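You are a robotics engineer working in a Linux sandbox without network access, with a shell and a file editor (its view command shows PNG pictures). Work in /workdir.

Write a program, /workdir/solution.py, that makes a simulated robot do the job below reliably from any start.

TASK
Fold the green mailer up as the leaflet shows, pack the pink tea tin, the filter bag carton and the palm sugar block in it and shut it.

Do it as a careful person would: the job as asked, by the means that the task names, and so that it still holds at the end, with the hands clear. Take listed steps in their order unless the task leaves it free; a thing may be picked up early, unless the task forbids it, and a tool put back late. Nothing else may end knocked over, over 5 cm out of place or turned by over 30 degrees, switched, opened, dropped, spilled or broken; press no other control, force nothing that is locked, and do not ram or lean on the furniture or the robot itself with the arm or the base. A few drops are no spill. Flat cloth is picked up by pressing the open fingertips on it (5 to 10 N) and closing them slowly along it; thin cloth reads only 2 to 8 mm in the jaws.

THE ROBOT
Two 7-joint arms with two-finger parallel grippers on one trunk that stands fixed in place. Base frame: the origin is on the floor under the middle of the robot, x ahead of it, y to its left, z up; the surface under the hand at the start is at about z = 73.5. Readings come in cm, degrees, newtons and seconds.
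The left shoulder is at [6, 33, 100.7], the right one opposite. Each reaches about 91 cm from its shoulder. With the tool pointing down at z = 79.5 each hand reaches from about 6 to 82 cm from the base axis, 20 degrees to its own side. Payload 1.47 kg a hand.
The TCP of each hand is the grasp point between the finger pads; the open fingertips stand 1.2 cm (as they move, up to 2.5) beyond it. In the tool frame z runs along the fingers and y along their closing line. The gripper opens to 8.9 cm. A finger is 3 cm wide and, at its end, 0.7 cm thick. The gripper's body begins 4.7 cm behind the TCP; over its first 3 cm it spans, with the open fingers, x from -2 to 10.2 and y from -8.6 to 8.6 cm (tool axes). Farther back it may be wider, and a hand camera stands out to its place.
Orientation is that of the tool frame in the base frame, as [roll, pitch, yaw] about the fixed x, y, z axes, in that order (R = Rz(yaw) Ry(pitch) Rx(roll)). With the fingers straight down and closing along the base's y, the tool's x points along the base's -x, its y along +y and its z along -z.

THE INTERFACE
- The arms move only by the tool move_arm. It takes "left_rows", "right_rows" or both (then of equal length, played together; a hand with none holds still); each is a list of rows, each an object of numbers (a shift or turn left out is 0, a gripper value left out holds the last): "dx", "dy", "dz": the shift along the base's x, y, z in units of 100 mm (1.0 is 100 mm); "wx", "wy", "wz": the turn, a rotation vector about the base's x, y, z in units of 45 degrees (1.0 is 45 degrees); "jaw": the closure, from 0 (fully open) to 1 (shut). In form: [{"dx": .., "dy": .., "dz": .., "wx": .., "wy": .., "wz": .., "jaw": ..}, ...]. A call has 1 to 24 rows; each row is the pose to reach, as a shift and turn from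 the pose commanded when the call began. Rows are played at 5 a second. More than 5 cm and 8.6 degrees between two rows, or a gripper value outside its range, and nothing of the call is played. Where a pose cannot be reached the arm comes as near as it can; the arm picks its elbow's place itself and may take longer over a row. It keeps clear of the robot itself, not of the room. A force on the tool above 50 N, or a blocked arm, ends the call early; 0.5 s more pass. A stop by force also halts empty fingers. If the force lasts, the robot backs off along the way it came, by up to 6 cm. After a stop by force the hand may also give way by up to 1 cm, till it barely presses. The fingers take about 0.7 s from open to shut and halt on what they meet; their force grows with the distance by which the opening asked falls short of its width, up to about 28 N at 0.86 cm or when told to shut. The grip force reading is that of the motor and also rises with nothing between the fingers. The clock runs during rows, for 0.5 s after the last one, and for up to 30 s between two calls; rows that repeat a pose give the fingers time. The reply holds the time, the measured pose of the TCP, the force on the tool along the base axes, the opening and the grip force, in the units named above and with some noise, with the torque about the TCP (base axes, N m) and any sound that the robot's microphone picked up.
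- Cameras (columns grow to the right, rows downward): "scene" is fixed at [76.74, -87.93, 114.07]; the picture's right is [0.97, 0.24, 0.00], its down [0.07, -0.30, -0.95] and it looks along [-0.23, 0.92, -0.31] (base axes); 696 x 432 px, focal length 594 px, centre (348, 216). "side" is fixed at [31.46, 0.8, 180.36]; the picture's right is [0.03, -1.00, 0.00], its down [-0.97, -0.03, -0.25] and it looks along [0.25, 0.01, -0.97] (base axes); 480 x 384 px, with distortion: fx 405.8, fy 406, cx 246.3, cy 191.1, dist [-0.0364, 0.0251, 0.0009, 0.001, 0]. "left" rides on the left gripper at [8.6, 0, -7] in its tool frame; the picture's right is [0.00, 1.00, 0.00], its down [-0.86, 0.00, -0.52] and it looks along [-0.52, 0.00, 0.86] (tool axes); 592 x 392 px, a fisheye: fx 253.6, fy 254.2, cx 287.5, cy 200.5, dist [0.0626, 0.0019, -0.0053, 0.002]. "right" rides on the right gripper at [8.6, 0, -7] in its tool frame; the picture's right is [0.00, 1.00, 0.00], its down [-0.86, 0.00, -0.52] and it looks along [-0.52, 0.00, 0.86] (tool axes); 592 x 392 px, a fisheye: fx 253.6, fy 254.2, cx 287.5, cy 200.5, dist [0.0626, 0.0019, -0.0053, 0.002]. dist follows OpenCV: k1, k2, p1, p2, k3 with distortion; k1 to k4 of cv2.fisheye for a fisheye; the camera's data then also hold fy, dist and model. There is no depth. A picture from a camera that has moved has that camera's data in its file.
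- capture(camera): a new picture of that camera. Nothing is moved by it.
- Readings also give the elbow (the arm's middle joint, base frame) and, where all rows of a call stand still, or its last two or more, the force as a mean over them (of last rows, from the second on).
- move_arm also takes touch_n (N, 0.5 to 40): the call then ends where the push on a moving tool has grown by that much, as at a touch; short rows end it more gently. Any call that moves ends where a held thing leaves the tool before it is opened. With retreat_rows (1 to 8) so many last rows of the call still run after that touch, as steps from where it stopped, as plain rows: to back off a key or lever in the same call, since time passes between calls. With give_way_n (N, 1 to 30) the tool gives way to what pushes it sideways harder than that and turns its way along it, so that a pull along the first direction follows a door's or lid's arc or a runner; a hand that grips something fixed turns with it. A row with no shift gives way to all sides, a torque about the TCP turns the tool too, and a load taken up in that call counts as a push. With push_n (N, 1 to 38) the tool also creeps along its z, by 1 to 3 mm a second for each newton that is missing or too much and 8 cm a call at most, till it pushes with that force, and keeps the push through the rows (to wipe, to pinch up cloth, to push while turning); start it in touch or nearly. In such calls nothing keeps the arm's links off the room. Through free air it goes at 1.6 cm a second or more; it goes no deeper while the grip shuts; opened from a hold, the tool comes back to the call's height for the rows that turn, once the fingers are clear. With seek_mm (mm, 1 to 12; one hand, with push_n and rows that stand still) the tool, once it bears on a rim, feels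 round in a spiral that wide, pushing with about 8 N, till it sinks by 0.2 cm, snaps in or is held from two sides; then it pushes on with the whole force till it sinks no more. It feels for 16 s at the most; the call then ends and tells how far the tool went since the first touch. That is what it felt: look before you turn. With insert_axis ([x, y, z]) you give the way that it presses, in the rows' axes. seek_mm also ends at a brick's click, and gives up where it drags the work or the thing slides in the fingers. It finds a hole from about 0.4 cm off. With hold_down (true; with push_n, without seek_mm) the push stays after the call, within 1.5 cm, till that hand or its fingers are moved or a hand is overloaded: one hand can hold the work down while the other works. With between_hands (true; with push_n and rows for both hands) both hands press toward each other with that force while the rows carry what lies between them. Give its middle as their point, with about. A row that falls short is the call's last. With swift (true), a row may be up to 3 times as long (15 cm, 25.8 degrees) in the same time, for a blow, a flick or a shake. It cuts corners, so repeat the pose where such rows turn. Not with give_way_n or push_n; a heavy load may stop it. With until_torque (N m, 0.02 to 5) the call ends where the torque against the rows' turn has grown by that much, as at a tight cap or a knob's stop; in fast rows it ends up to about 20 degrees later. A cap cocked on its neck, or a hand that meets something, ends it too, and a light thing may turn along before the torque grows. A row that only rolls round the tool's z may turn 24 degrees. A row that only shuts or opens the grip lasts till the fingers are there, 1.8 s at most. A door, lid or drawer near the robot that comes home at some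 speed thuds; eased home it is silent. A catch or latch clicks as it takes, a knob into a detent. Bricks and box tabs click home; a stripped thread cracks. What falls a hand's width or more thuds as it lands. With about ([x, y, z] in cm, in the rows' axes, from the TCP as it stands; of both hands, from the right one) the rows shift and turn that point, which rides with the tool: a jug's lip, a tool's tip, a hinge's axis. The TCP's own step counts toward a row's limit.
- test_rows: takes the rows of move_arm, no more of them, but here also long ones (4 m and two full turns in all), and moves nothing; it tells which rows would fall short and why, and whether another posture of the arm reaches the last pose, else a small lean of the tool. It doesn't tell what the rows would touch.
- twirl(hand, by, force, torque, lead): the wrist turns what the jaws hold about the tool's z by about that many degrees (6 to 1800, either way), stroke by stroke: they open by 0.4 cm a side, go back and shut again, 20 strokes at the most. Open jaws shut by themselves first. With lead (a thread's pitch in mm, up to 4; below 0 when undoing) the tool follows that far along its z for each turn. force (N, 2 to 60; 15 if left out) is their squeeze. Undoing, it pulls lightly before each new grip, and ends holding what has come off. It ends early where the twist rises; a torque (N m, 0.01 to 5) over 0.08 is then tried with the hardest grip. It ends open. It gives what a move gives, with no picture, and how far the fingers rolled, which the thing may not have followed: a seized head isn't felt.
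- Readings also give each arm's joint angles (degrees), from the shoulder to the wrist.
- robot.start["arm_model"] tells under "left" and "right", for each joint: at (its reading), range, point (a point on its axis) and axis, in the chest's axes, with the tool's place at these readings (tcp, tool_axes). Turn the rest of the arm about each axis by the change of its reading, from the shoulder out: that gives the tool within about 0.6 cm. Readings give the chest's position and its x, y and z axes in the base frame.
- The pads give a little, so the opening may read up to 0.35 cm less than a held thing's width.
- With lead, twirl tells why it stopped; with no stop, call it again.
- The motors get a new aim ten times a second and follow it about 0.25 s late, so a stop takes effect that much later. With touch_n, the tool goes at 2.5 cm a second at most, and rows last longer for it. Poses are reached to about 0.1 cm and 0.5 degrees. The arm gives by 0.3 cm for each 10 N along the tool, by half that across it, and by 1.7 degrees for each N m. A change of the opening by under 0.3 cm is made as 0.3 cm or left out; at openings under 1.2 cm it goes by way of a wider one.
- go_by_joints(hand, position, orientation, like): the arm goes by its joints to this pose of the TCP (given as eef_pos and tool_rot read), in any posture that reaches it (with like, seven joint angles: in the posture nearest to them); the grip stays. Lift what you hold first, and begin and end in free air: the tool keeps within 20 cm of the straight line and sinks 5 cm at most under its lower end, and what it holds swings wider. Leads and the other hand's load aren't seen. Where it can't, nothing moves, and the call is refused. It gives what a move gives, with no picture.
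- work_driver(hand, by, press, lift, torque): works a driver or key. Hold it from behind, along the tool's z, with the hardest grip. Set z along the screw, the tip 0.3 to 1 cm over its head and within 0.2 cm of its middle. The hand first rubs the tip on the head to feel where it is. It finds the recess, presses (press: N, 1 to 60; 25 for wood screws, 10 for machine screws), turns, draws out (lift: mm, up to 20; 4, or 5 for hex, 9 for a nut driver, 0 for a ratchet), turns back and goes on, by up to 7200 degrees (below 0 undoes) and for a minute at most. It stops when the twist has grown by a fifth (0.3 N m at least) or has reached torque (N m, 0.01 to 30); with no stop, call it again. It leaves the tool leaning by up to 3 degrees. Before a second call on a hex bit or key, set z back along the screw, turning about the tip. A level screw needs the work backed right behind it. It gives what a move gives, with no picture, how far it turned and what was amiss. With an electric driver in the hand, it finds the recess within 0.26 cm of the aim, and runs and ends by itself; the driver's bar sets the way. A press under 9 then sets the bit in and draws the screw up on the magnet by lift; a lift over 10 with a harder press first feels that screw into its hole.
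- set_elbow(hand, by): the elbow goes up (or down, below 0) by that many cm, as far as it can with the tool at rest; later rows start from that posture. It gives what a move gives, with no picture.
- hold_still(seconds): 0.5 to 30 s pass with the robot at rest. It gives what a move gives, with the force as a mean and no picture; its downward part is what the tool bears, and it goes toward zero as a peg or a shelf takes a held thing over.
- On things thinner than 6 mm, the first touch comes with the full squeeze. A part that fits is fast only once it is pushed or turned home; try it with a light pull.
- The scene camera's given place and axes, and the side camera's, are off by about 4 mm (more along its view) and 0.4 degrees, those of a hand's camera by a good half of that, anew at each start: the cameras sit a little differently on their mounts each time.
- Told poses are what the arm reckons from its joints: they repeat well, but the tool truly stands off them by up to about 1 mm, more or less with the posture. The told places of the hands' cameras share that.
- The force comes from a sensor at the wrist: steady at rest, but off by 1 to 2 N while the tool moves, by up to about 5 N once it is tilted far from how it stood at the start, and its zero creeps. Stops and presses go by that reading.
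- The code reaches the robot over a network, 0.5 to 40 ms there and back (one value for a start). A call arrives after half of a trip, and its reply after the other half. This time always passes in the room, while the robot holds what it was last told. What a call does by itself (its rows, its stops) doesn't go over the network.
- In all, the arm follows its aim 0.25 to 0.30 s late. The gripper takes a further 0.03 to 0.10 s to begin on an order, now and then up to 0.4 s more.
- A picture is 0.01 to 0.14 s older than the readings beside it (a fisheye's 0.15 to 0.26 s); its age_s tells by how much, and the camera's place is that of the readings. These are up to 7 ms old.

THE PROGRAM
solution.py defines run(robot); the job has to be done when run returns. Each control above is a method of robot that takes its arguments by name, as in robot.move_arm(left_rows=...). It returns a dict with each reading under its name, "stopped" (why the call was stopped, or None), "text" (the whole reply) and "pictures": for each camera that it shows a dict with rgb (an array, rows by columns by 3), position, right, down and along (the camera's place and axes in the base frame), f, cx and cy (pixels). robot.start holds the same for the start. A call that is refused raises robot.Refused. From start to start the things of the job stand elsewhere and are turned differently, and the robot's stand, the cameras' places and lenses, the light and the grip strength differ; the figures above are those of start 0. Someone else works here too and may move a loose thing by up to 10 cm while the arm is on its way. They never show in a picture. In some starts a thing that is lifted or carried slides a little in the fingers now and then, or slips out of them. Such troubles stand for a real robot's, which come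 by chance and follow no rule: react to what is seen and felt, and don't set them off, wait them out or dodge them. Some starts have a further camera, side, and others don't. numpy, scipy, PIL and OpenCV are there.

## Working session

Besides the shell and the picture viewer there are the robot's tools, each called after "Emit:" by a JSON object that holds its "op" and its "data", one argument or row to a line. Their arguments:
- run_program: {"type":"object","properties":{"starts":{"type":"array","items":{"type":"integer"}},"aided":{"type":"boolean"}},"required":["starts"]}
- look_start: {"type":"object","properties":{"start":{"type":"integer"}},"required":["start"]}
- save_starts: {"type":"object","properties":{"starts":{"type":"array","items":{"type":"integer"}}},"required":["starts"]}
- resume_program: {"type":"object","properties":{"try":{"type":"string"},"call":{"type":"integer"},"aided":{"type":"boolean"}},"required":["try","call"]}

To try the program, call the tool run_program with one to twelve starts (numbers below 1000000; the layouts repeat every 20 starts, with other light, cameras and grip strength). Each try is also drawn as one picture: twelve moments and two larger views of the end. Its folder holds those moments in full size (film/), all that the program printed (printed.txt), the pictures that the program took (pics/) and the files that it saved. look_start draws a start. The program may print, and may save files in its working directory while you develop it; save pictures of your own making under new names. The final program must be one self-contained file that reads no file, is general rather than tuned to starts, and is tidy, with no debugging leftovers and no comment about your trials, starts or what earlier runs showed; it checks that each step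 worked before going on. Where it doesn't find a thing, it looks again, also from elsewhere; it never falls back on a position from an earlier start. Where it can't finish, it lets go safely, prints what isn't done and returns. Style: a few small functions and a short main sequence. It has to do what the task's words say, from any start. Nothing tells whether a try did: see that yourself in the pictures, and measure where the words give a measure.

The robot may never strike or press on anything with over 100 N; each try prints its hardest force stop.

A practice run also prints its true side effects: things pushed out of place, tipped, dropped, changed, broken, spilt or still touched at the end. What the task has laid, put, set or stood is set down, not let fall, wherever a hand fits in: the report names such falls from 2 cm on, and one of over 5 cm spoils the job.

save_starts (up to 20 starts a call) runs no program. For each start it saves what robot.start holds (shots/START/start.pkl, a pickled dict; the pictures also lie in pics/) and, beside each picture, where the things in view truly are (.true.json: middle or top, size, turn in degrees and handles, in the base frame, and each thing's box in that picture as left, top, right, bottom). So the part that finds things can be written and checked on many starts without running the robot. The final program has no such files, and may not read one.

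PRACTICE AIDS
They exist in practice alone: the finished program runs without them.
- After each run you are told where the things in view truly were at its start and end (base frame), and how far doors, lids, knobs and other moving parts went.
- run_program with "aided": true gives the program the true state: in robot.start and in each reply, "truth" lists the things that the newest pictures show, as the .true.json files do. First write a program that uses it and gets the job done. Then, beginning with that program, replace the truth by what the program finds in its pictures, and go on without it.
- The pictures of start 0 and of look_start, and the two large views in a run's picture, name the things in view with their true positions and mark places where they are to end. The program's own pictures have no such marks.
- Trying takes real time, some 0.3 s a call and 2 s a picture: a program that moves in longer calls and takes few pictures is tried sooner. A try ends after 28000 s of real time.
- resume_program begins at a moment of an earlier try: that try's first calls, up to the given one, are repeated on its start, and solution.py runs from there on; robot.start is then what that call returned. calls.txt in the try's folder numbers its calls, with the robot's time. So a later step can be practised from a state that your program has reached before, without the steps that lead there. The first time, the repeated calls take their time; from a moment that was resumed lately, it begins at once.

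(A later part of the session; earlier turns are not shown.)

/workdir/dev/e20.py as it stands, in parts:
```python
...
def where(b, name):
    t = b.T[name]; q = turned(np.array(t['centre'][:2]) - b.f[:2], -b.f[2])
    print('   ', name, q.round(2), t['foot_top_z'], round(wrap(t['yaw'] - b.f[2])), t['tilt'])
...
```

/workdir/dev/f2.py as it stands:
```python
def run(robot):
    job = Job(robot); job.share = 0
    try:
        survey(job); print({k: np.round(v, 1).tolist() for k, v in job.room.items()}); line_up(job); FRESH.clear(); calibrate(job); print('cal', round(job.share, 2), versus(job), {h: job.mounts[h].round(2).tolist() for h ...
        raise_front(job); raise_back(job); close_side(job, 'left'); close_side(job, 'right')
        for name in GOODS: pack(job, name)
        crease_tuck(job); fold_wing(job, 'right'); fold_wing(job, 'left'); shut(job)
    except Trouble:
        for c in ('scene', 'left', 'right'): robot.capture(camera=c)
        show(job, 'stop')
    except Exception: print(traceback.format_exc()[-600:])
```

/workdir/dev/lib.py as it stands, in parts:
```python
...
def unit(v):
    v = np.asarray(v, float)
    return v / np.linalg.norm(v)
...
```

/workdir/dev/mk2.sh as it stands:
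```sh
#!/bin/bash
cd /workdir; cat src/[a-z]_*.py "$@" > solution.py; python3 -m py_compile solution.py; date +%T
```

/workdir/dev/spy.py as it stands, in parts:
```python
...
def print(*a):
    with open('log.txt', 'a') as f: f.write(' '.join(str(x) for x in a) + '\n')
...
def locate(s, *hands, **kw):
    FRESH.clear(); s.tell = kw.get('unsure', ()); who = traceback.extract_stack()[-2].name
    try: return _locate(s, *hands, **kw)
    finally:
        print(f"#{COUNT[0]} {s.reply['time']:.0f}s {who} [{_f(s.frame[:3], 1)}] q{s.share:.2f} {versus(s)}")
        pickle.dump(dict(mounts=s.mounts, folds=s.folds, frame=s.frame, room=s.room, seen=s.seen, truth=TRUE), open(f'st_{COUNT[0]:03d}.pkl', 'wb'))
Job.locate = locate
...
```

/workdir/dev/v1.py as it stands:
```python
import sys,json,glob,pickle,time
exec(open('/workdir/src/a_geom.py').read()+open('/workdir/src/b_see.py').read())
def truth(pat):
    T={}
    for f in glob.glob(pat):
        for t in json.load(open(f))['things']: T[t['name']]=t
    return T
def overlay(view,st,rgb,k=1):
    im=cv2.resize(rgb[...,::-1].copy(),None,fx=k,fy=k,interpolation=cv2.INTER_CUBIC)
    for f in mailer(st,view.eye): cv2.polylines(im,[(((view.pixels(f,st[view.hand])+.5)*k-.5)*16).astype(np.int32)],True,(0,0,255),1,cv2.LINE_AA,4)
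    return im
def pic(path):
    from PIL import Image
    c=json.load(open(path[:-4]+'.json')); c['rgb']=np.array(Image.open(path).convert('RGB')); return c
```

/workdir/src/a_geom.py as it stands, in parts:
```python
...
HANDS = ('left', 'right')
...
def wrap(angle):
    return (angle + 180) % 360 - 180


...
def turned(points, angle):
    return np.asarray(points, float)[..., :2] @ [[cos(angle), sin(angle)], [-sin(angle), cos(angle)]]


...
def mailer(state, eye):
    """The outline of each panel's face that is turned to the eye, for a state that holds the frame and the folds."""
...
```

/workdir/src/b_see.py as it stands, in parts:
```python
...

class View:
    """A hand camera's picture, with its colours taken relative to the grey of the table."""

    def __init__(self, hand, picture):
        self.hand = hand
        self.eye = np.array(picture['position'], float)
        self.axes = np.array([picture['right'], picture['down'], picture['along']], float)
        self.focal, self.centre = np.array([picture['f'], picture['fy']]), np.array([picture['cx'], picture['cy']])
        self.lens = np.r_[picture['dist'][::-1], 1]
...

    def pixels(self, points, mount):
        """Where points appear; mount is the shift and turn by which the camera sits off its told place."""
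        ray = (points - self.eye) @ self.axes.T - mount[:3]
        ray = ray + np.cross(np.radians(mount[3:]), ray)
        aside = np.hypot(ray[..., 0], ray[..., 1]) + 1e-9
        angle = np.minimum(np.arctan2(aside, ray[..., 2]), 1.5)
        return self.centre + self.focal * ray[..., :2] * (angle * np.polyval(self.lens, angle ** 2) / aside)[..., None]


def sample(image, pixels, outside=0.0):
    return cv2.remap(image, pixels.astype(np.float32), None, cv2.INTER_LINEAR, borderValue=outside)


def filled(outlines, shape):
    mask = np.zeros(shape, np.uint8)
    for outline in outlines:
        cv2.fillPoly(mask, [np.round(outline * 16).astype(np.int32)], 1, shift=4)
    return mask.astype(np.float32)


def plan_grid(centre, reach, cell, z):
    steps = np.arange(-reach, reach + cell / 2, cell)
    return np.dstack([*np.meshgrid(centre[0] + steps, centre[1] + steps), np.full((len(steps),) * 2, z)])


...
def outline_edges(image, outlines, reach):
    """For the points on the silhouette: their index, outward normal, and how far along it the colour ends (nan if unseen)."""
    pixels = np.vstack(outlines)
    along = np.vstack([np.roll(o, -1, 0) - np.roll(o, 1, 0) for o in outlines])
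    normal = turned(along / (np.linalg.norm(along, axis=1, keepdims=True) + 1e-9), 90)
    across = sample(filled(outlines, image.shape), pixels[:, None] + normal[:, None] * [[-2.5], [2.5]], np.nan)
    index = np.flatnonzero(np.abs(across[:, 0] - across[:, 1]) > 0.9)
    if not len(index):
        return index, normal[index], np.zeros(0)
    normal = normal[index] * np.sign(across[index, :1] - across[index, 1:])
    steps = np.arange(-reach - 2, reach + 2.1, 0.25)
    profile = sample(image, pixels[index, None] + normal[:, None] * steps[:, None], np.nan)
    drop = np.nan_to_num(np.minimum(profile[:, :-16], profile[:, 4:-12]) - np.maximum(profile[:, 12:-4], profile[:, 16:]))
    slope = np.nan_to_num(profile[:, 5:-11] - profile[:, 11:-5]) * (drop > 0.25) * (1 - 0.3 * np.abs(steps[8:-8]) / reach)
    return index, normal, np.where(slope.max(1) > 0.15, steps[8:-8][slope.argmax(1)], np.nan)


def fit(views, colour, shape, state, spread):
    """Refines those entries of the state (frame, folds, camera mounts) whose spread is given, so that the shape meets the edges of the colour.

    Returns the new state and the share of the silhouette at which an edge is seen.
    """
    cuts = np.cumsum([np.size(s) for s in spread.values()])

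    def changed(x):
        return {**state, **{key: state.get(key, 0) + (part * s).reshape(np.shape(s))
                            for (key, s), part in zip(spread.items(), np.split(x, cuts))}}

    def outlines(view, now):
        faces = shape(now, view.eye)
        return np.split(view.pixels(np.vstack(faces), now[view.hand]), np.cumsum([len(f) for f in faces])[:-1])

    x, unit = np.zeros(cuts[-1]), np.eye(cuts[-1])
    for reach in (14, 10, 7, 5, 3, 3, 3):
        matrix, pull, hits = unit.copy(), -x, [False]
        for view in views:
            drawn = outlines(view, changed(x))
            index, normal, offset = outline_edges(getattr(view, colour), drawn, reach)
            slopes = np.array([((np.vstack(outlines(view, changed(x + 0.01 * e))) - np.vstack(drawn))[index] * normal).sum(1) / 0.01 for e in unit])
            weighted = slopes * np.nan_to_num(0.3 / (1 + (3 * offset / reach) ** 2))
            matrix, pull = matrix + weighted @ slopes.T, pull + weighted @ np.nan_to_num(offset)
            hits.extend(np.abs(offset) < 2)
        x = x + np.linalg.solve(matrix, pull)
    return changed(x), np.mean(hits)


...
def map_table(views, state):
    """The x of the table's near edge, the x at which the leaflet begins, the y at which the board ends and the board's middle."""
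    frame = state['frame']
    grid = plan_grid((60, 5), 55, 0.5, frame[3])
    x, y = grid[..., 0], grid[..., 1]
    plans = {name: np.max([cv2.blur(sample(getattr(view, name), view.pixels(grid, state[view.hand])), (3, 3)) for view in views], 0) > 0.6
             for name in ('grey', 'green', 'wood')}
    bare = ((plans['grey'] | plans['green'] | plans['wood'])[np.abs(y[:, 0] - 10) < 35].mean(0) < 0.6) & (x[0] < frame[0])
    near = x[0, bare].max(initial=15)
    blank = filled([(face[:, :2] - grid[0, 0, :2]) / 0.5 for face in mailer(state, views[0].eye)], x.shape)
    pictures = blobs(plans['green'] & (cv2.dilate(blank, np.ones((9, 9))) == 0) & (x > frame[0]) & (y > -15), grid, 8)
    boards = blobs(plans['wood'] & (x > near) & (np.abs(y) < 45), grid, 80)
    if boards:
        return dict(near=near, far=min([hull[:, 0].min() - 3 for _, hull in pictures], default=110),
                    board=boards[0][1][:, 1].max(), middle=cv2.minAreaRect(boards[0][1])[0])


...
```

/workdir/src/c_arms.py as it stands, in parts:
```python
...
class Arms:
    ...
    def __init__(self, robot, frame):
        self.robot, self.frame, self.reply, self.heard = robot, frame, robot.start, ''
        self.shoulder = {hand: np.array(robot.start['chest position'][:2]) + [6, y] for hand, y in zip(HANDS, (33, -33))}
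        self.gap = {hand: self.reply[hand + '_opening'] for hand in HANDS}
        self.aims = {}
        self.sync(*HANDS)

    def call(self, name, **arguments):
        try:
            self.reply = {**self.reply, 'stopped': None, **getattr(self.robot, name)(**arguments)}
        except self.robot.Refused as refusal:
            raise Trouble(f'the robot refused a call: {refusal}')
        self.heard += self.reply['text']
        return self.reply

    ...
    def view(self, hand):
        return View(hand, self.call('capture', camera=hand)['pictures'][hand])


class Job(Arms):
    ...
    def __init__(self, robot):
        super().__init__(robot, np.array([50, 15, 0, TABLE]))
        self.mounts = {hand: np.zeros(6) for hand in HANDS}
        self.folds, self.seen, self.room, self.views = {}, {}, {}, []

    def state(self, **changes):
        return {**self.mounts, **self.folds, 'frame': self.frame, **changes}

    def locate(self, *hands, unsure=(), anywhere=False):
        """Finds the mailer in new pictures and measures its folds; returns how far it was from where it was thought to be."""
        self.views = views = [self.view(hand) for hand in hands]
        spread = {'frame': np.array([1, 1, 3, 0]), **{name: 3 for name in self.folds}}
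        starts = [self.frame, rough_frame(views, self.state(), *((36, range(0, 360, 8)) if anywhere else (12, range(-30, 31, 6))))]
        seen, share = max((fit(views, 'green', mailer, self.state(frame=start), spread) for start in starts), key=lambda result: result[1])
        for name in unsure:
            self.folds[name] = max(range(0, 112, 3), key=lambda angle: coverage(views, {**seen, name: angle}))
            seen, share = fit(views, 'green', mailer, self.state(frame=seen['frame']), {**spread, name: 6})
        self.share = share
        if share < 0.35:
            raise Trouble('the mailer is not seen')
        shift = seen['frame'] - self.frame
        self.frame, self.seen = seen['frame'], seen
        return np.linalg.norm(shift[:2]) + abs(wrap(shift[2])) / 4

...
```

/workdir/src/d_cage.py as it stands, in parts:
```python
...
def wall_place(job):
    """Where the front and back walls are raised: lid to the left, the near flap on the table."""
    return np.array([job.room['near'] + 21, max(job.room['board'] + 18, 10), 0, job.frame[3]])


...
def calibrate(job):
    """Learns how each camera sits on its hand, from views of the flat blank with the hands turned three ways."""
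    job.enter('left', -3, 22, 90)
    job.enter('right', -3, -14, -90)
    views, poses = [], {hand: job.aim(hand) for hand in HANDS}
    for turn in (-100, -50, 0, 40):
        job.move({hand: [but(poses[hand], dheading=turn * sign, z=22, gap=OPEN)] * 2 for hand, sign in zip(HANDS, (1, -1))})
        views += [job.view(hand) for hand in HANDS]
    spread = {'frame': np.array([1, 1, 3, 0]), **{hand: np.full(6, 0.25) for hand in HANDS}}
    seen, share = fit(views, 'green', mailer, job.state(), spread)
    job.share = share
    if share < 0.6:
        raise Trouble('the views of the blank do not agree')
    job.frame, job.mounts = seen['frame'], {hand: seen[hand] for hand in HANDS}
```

```bash
cd /workdir && ls runs/046_start9 runs/046_start9/pics | head -60; cat dev/mont.py; python3 dev/mont.py /tmp/m.png 2 1 runs/046_start9/pics/*21_left.png runs/046_start9/pics/*22_right.png runs/046_start9/pics/*16_left.png runs/046_start9/pics/*17_right.png
```

```text
runs/046_start9:
calls.txt
film
film.png
log.txt
pics
printed.txt
solution.py
st_004.pkl
st_009.pkl
st_017.pkl
st_022.pkl

runs/046_start9/pics:
000_left.json
000_left.png
000_right.json
000_right.png
000_scene.json
000_scene.png
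000_side.json
000_side.png
005_left.json
005_left.png
006_right.json
006_right.png
011_left.json
011_left.png
012_right.json
012_right.png
021_left.json
021_left.png
022_right.json
022_right.png
027_left.json
027_left.png
028_right.json
028_right.png
029_scene.json
029_scene.png
030_left.json
030_left.png
031_right.json
031_right.png
import sys
from PIL import Image, ImageDraw
def mont(files,out,cols=2,scale=1.0):
    ims=[Image.open(f).convert('RGB') for f in files]
    w=int(max(i.size[0] for i in ims)*scale);h=int(max(i.size[1] for i in ims)*scale)
    rows=(len(ims)+cols-1)//cols
    M=Image.new('RGB',(w*cols,h*rows))
    for i,im in enumerate(ims):
        im=im.resize((int(im.size[0]*scale),int(im.size[1]*scale)),Image.LANCZOS)
        ImageDraw.Draw(im).text((3,3),files[i].split('/')[-1],fill=(255,255,0))
        M.paste(im,((i%cols)*w,(i//cols)*h))
    M.save(out)
if __name__=='__main__':
    mont(sys.argv[4:],sys.argv[1],int(sys.argv[2]),float(sys.argv[3]))Traceback (most recent call last):
  File "/workdir/dev/mont.py", line 14, in <module>
    mont(sys.argv[4:],sys.argv[1],int(sys.argv[2]),float(sys.argv[3]))
    ~~~~^^^^^^^^^^^^^^^^^^^^^^^^^^^^^^^^^^^^^^^^^^^^^^^^^^^^^^^^^^^^^^
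  File "/workdir/dev/mont.py", line 4, in mont
    ims=[Image.open(f).convert('RGB') for f in files]
         ~~~~~~~~~~^^^
    fp = builtins.open(filename, "rb")
FileNotFoundError: [Errno 2] No such file or directory: 'runs/046_start9/pics/*16_left.png'
```

View /workdir/runs/046_start10/film.png

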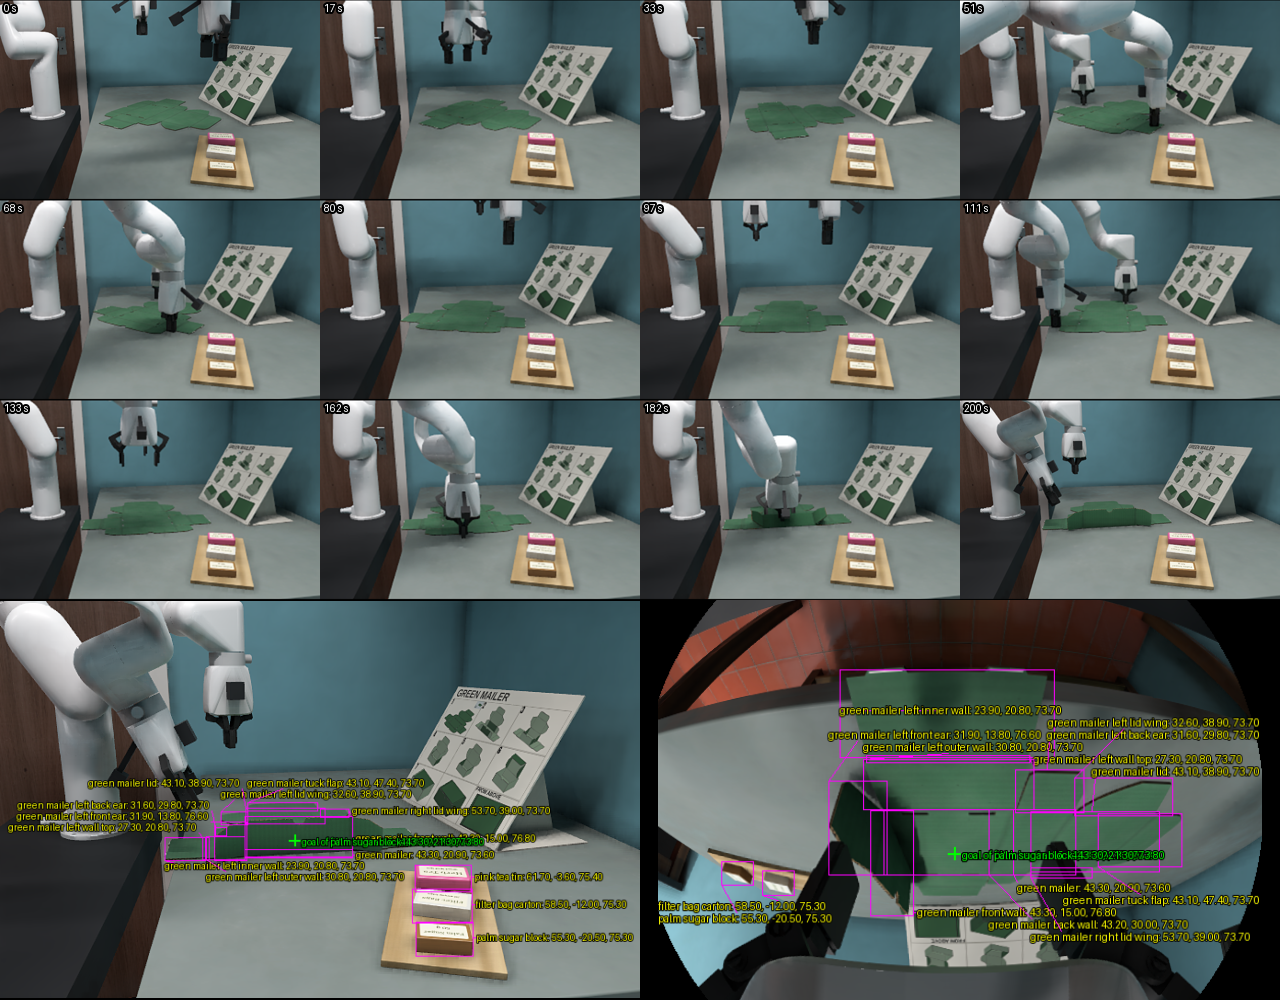

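```bash
cd /workdir && cat > dev/ov.py <<'E'
"""python3 dev/ov.py RUNDIR CALL [ncalls..] : overlay the saved state of a locate on its pictures"""
exec(open('/workdir/dev/v1.py').read())
import re,os
def views_of(d,call):
    # pictures are numbered by their own counter; find them through calls.txt order
    caps=[int(l.split()[0].strip(':.')) for l in open(d+'/calls.txt') if 'capture' in l]
    pics=sorted([p for p in glob.glob(d+'/pics/*.png') if not os.path.basename(p).startswith('000')],key=lambda p:int(os.path.basename(p).split('_')[0]))
    caps=caps[-len(pics):]
    i=caps.index(call); ps=[pics[i]]
    if i and caps[i-1]==call-1: ps=[pics[i-1]]+ps
    return ps
def edges_on(im,v,st,k=1):
    dr=[v.pixels(f,st[v.hand]) for f in mailer(st,v.eye)]
    idx,n,off=outline_edges(v.green,dr,3); P=np.vstack(dr)[idx]
    for p,o in zip(P,off): cv2.circle(im,tuple(int(round(x)) for x in (p+.5)*k-.5),2,(0,255,255) if abs(o)<2 else (255,0,255),-1)
if __name__=='__main__':
    rows=[]
    a=sys.argv[1:]
    for d,c in zip(a[::2],a[1::2]):
        d=glob.glob(f'/workdir/runs/{d}')[0]; S=pickle.load(open(f'{d}/st_{int(c):03d}.pkl','rb')); st=S['seen']; row=[]
        for p in views_of(d,int(c)):
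            c_=pic(p); v=View(p[:-4].split('_')[-1],c_); im=overlay(v,st,c_['rgb']); edges_on(im,v,st); row.append(im)
        rows.append(np.hstack(row+[np.zeros_like(row[0])]*(2-len(row))))
    cv2.imwrite('/tmp/m.png',np.vstack(rows))
E
head -12 runs/046_start9/calls.txt; python3 dev/ov.py 046_start9 22 046_start17 52 046_start10 104; python3 - <<'E'
import json
L=json.load(open('/workdir/dev/layouts.json'))
for k,v in L.items(): print(k,v['near'],v['far'],round(v['board'],1),v['frame'][:3])
E
```

```text
1 5.5 s go_by_joints
2 11.1 s go_by_joints
3 11.1 s capture
4 11.1 s capture
5 13.7 s go_by_joints
6 15.2 s go_by_joints
7 17.0 s move_arm
8 17.0 s capture
9 17.0 s capture
10 19.2 s move_arm
11 23.3 s move_arm
12 25.1 s move_arm
0 32.0 79.5 -17.3 [50.1, 0.3, 23.0]
1 27.5 74.5 -9.6 [43.9, 12.2, -126.0]
2 32.0 83.0 -9.1 [48.7, 16.5, -83.0]
3 26.5 71.5 -19.4 [40.2, 10.9, -47.0]
4 28.0 76.5 -4.5 [42.5, 24.2, -121.0]
5 32.0 87.5 -11.7 [47.3, 8.8, -111.0]
6 42.0 97.5 0.4 [64.3, 13.6, 10.0]
7 27.5 82.5 -9.5 [44.1, 19.6, -127.0]
8 32.0 83.5 -17.7 [57.3, 7.3, 7.0]
9 42.0 94.0 -6.5 [58.9, 20.8, -62.0]
10 24.5 74.0 2.9 [44.9, 34.2, -133.0]
11 42.0 97.5 -4.3 [60.5, 26.4, -99.0]
12 22.5 80.0 -8.0 [49.6, 13.2, 67.0]
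13 27.5 82.0 -13.5 [46.3, 15.0, -79.0]
14 37.0 92.5 -19.7 [56.7, 8.7, -4.0]
15 30.5 79.0 -2.8 [40.8, 27.4, -155.0]
16 32.5 87.5 -5.7 [50.2, 12.3, 1.0]
17 32.5 83.5 -16.3 [57.2, 8.1, -132.0]
18 32.0 87.0 -4.9 [56.0, 22.9, -58.0]
19 27.5 84.5 3.9 [41.4, 22.1, -40.0]
```

View /tmp/m.png

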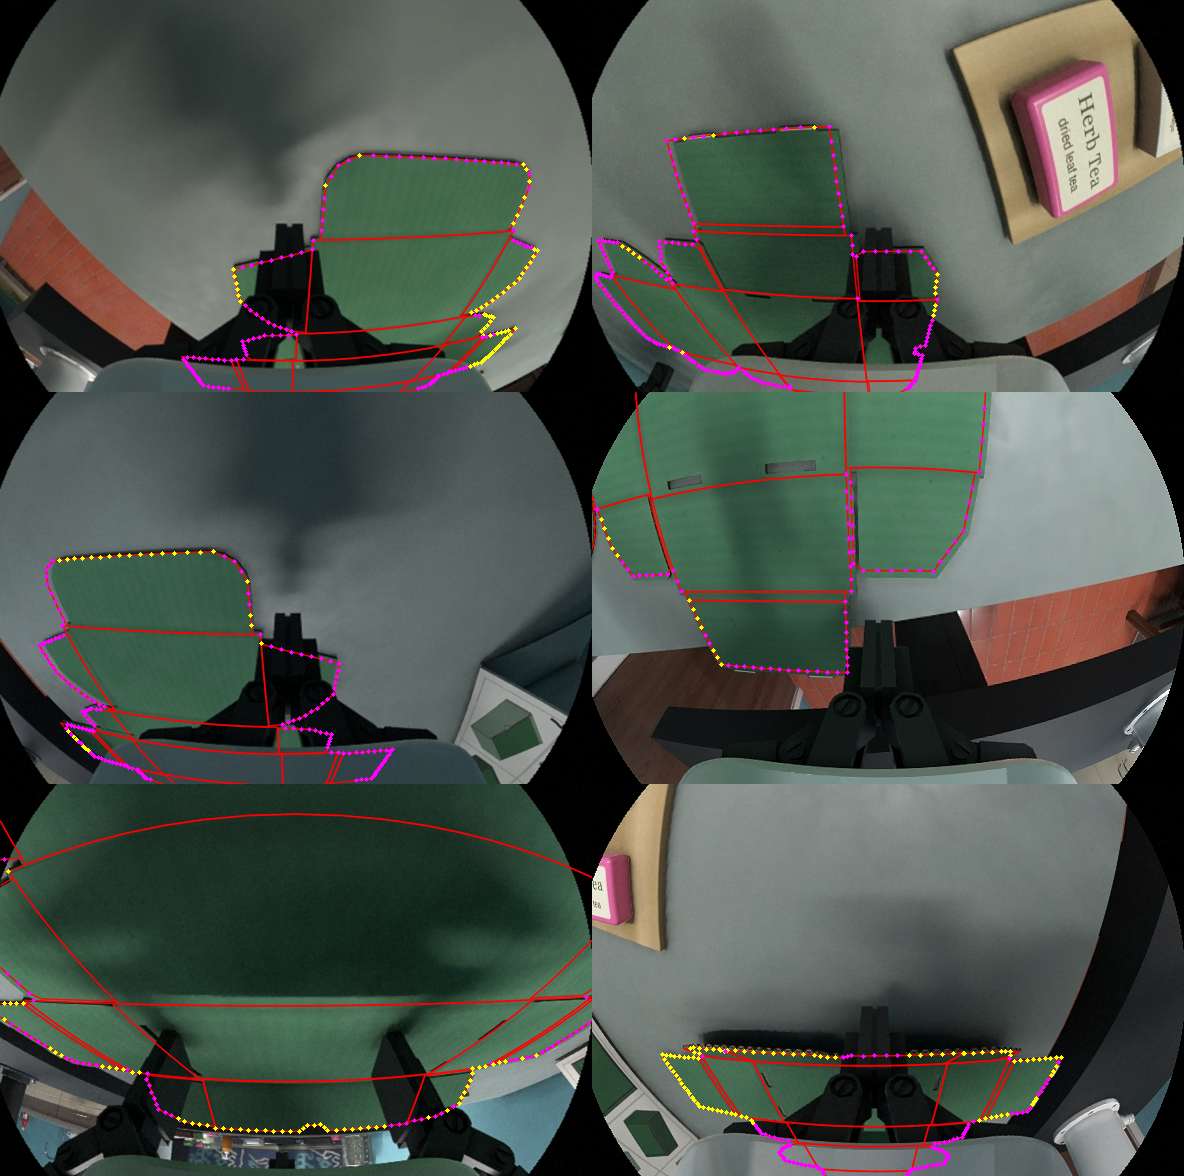

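```bash
cd /workdir && cat > /tmp/wb.py <<'E'
exec(open('/workdir/dev/v1.py').read())
for d in ('046_start10','046_start17'):
  for h in HANDS:
    o=[]
    for p in sorted(glob.glob(f'/workdir/runs/{d}/pics/*_{h}.png')):
        rgb=cv2.GaussianBlur(pic(p)['rgb'].astype(np.float32),(0,0),.8)+4
        tint = np.log(rgb[..., 1:2] / rgb[..., ::2])
        dull = (np.abs(tint - 0.05).max(-1) < 0.2) & (rgb[..., 1] > 50)
        grey = np.median(tint[dull], 0); dull &= np.abs(tint - grey).max(-1) < 0.06
        o.append('%.2f/%.2f/%d/%.0f%%'%(*grey,np.median(rgb[dull],0)[1],100*dull.mean()))
    print(d,h,*o)
E
python3 /tmp/wb.py
```

```text
046_start10 left 0.08/0.02/119/41% 0.06/0.03/142/32% 0.08/0.02/122/49% 0.06/0.03/139/31% 0.08/0.02/119/42% 0.06/0.03/140/31% 0.08/0.02/118/52% 0.06/0.03/138/29% 0.08/0.02/116/53% 0.06/0.03/136/29% 0.08/0.02/116/50% 0.06/0.03/124/28% 0.08/0.02/108/35% 0.07/0.02/119/35% 0.07/0.02/125/37% 0.07/0.02/116/43% 0.06/0.03/127/30% 0.06/0.02/116/3% 0.05/0.02/127/28% 0.08/0.02/113/37% 0.07/0.02/112/44%
046_start10 right 0.07/0.03/124/36% 0.07/0.02/137/37% 0.07/0.02/119/46% 0.07/0.02/128/35% 0.07/0.02/131/51% 0.07/0.02/131/36% 0.07/0.03/133/63% 0.07/0.02/125/35% 0.07/0.03/121/55% 0.07/0.02/131/35% 0.07/0.02/122/26% 0.07/0.02/126/35% 0.06/0.02/141/32% 0.06/0.02/132/44% 0.06/0.03/136/42% 0.06/0.03/151/44% 0.06/0.03/133/43% 0.07/0.03/139/46% 0.07/0.02/127/57% 0.07/0.03/121/34% 0.06/0.02/114/35% 0.07/0.03/119/29%
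046_start17 left 0.10/-0.00/122/40% 0.10/0.00/108/34% 0.13/0.00/96/40% 0.10/0.00/105/32% 0.13/0.00/93/38% 0.10/0.00/98/30% 0.14/-0.00/97/42% 0.10/0.00/106/30% 0.12/-0.00/100/51% 0.11/-0.00/104/51%
046_start17 right 0.09/0.02/159/30% 0.08/0.02/154/37% 0.08/0.02/168/33% 0.07/0.02/165/40% 0.08/0.02/161/39% 0.08/0.02/164/42% 0.09/0.02/146/53% 0.08/0.02/151/40% 0.08/0.01/163/25% 0.08/0.01/149/25%
```

```bash
cd /workdir && python3 - <<'E'
import re
def sub(f,a,b):
    s=open(f).read(); assert s.count(a)==1,(f,a,s.count(a)); open(f,'w').write(s.replace(a,b))
B='src/b_see.py'
s=open(B).read()
i=s.index('class View'); j=s.index('    def pixels')
s=s[:i]+'''def table_colour(picture):
    """The colour in which a camera shows the grey table."""
    rgb = cv2.GaussianBlur(picture['rgb'].astype(np.float32), (0, 0), 0.8) + 4
    tint = np.log(rgb[..., 1:2] / rgb[..., ::2])
    dull = (np.abs(tint - 0.05).max(-1) < 0.2) & (rgb[..., 1] > 50)
    return np.median(rgb[dull & (np.abs(tint - np.median(tint[dull], 0)).max(-1) < 0.06)], 0)


class View:
    """A hand camera's picture, as maps of how well each pixel fits a colour."""

    def __init__(self, hand, picture, table):
        self.hand = hand
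        self.eye = np.array(picture['position'], float)
        self.axes = np.array([picture['right'], picture['down'], picture['along']], float)
        self.focal, self.centre = np.array([picture['f'], picture['fy']]), np.array([picture['cx'], picture['cy']])
        self.lens = np.r_[picture['dist'][::-1], 1]
        red, green, blue = np.moveaxis((cv2.GaussianBlur(picture['rgb'].astype(np.float32), (0, 0), 0.8) + 4) / table, -1, 0)
        over_red, over_blue = np.log(green / red), np.log(green / blue)
        gripper = cv2.dilate(cv2.erode((np.maximum(red, green) < 0.3).astype(np.uint8), np.ones((7, 7))), np.ones((11, 11))) > 0
        gripper[int(self.centre[1] + 0.6 * self.focal[1]):] = True
        self.green = np.where(gripper, np.nan, np.minimum(over_red / 0.37, over_blue / 0.24).clip(0, 1))
        self.cover = np.nan_to_num(self.green - 0.45)
        self.pale = np.log(np.minimum(np.minimum(red, green), blue))
        self.pink = np.minimum(-over_red / 0.6, -over_blue / 0.25).clip(0, 1)
        self.wood = np.minimum(-over_red / 0.2, (over_blue + 0.3 * over_red) / 0.15).clip(0, 1)
        self.grey = np.minimum((green - 0.2) / 0.3, (0.25 - np.hypot(over_red, over_blue)) / 0.2).clip(0, 1)

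'''+s[j:]
open(B,'w').write(s)
sub(B,'''    """For the points on the silhouette: their index, outward normal, and how far along it the colour ends (nan if unseen)."""''','''    """For the visible points of the silhouette: their index, outward normal, weight, and how far out the colour ends (or nan)."""''')
sub(B,'''    normal = turned(along / (np.linalg.norm(along, axis=1, keepdims=True) + 1e-9), 90)
    across = sample(filled(outlines, image.shape), pixels[:, None] + normal[:, None] * [[-2.5], [2.5]], np.nan)
    index''','''    spacing = np.linalg.norm(along, axis=1) / 2 + 1e-9
    normal = turned(along / spacing[:, None] / 2, 90)
    across = sample(filled(outlines, image.shape) + 0 * image, pixels[:, None] + normal[:, None] * [[-2.5], [2.5]], np.nan)
    index''')
sub(B,"return index, normal[index], np.zeros(0)","return index, normal[index], np.zeros(0), np.zeros(0)")
sub(B,"    return index, normal, np.where(","    return index, normal, np.minimum(spacing[index] / 5, 1), np.where(")
sub(B,"matrix, pull, hits = unit.copy(), -x, [False]","matrix, pull, hits, total = unit.copy(), -x, 0, 5")
sub(B,"index, normal, offset = outline","index, normal, weight, offset = outline")
sub(B,"np.nan_to_num(0.3 / (1","np.nan_to_num(0.3 * weight / (1")
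sub(B,"            hits.extend(np.abs(offset) < 2)\n","            hits, total = hits + weight @ (np.abs(offset) < 2.5), total + weight.sum()\n")
sub(B,"np.mean(hits)","hits / total")
sub(B,"sample(getattr(view, name), view.pixels(grid, state[view.hand]))","np.nan_to_num(sample(getattr(view, name), view.pixels(grid, state[view.hand])))")
C='src/c_arms.py'
sub(C,"        return View(hand, self.call('capture', camera=hand)['pictures'][hand])","""        picture = self.call('capture', camera=hand)['pictures'][hand]
        if hand not in self.greys:
            self.greys[hand] = table_colour(picture)
        return View(hand, picture, self.greys[hand])""")
sub(C,"self.aims = {}","self.aims, self.greys = {}, {}")
sub(C,"        self.folds, self.seen,","        self.play = {hand: np.full(6, 0.25) for hand in HANDS}\n        self.folds, self.seen,")
sub(C,"spread = {'frame': np.array([1, 1, 3, 0]), **{name: 3","spread = {'frame': np.array([1, 1, 3, 0]), **self.play, **{name: 3")
sub(C,"self.frame, self.seen = seen['frame'], seen","self.frame, self.seen = np.r_[seen['frame'][:2], wrap(seen['frame'][2]), seen['frame'][3]], seen")
D='src/d_cage.py'
sub(D,"""    spread = {'frame': np.array([1, 1, 3, 0]), **{hand: np.full(6, 0.25) for hand in HANDS}}
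    seen, share = fit(views, 'green', mailer, job.state(), spread)""","""    seen, share = fit(views, 'green', mailer, job.state(), {'frame': np.array([1, 1, 3, 0]), **job.play})""")
sub(D,"job.frame, job.mounts = seen['frame'], {hand: seen[hand] for hand in HANDS}","job.frame, job.mounts, job.play = seen['frame'], {hand: seen[hand] for hand in HANDS}, {}")
sub(D,"np.array([job.room['near'] + 21, max(","np.array([max(min(52, job.room['far'] - 25), job.room['near'] + 21), max(")
sub('dev/ov.py',"idx,n,off=","idx,n,w,off=")
sub('dev/ov.py',"abs(o)<2 ","abs(o)<2.5 ")
sub('dev/ov.py',"v=View(p[:-4].split('_')[-1],c_);","v=mkview(p);")
sub('dev/ov.py',"def edges_on","""def mkview(p):
    h=p[:-4].split('_')[-1]; first=sorted(glob.glob(os.path.dirname(p)+f'/*_{h}.png'))[1]
    return View(h,pic(p),table_colour(pic(first)))
def edges_on""")
sub('dev/spy.py',"room=s.room,","room=s.room, greys=s.greys, play=s.play,")
E
cat > /tmp/t.py <<'E'
__name__='x'; exec(open('/workdir/dev/ov.py').read())
for d in sorted(glob.glob('/workdir/runs/046*')):
    for f in sorted(glob.glob(d+'/st_*.pkl')):
        S=pickle.load(open(f,'rb')); c=int(f[-7:-4]); vs=[mkview(p) for p in views_of(d,c)]; st={**S['mounts'],**S['folds'],'frame':S['frame']}
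        play={h:np.full(6,.25) for h in HANDS} if not S['mounts']['left'].any() else {}
        t=time.time(); seen,q=fit(vs,'green',mailer,st,{'frame':np.array([1,1,3,0]),**play,**{k:3 for k in S['folds']}}); m=S['truth']['green mailer']
        print(d[-7:],c,'q%.2f'%q,(seen['frame'][:2]-m['centre'][:2]).round(2),round(wrap(seen['frame'][2]-m['yaw']),1),'%.1fs'%(time.time()-t), map_table(vs,seen) if c<6 else '')
E
python3 /tmp/t.py
```

```text
start10 5 q0.98 [-0.01  0.05] 0.3 0.2s {'near': np.float64(22.0), 'far': np.float32(74.0), 'board': np.float32(3.0), 'middle': (58.61302185058594, -12.448631286621094)}
start10 10 q0.92 [0.09 0.23] 0.6 0.2s 
start10 18 q0.97 [-0.05  0.12] -0.5 0.2s 
start10 23 q0.96 [0.1  0.11] -0.3 0.2s 
start10 32 q0.98 [-0.03  0.08] -0.3 0.1s 
start10 37 q0.95 [0.21 0.19] -0.3 0.2s 
start10 45 q0.98 [-0.15  0.03] -0.1 0.2s 
start10 50 q0.94 [0.02 0.2 ] -0.1 0.2s 
start10 58 q0.98 [-0.21 -0.03] 0.1 0.2s 
start10 63 q0.95 [-0.12  0.2 ] -0.0 0.2s 
start10 71 q0.97 [-0.07  0.05] 0.5 0.2s 
start10 91 q0.98 [-0.04  0.07] 0.4 0.1s 
start10 95 q0.96 [-0.02 -0.03] 0.4 0.0s 
start10 104 q0.91 [0.11 0.02] 0.3 0.1s 
start10 111 q0.97 [0.01 0.15] 0.4 0.1s 
start10 115 q0.96 [-0.01  0.13] 0.5 0.1s 
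start17 5 q0.97 [ 0.18 -0.03] -0.1 0.2s {'near': np.float64(32.0), 'far': np.float32(83.5), 'board': np.float32(-16.5), 'middle': (61.8975830078125, -26.8089656829834)}
start17 10 q0.92 [ 0.11 -0.01] 0.1 0.2s 
start17 19 q0.97 [0.23 0.01] 0.4 0.2s 
start17 24 q0.92 [ 0.16 -0.02] 0.6 0.2s 
start17 33 q0.98 [0.21 0.11] 0.2 0.2s 
start17 38 q0.93 [0.13 0.07] 0.0 0.1s 
start17 47 q0.98 [0.19 0.03] -0.2 0.1s 
start17 52 q0.96 [0.01 0.12] -0.4 0.1s 
_start9 4 q0.98 [0.18 0.13] 0.5 0.2s {'near': np.float64(43.0), 'far': np.float32(94.0), 'board': np.float32(-6.5), 'middle': (66.1908950805664, -20.727638244628906)}
_start9 9 q0.94 [0.1  0.17] 0.1 0.2s 
_start9 17 q0.98 [0.18 0.2 ] 0.5 0.1s 
_start9 22 q0.95 [-0.12  0.23] 0.3 0.1s 
```

```bash
cd /workdir && cat > /tmp/t.py <<'E'
__name__='x'; exec(open('/workdir/dev/ov.py').read())
d='/workdir/runs/046_start10'; S=pickle.load(open(d+'/st_005.pkl','rb')); out=[]
for p in views_of(d,5)+[sorted(glob.glob(d+'/pics/*_right.png'))[-2]]:
    v=mkview(p); g=plan_grid((50,15),40,0.2,73.5); im=sample(pic(p)['rgb'][...,::-1].copy(),v.pixels(g,np.zeros(6)))
    for x in (20,22,24,26): cv2.line(im,(int((x-10)/.2),0),(int((x-10)/.2),30),(0,255,255))
    out.append(im)
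cv2.imwrite('/tmp/m.png',np.hstack(out))
E
python3 /tmp/t.py
```

```text
(no output)
```

View /tmp/m.png

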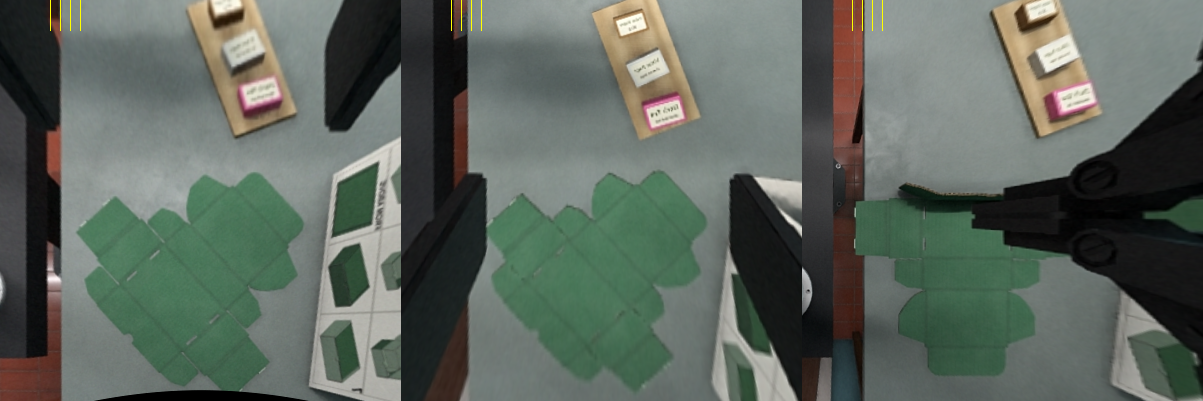

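```bash
cd /workdir && sed -i 's/if share < 0.35:/if share < 0.6:/' src/c_arms.py && sed -i 's/if share < 0.6:/if share < 0.7:/' src/d_cage.py && dev/mk2.sh dev/spy.py dev/f2.py
```

```text
17:09:20
```

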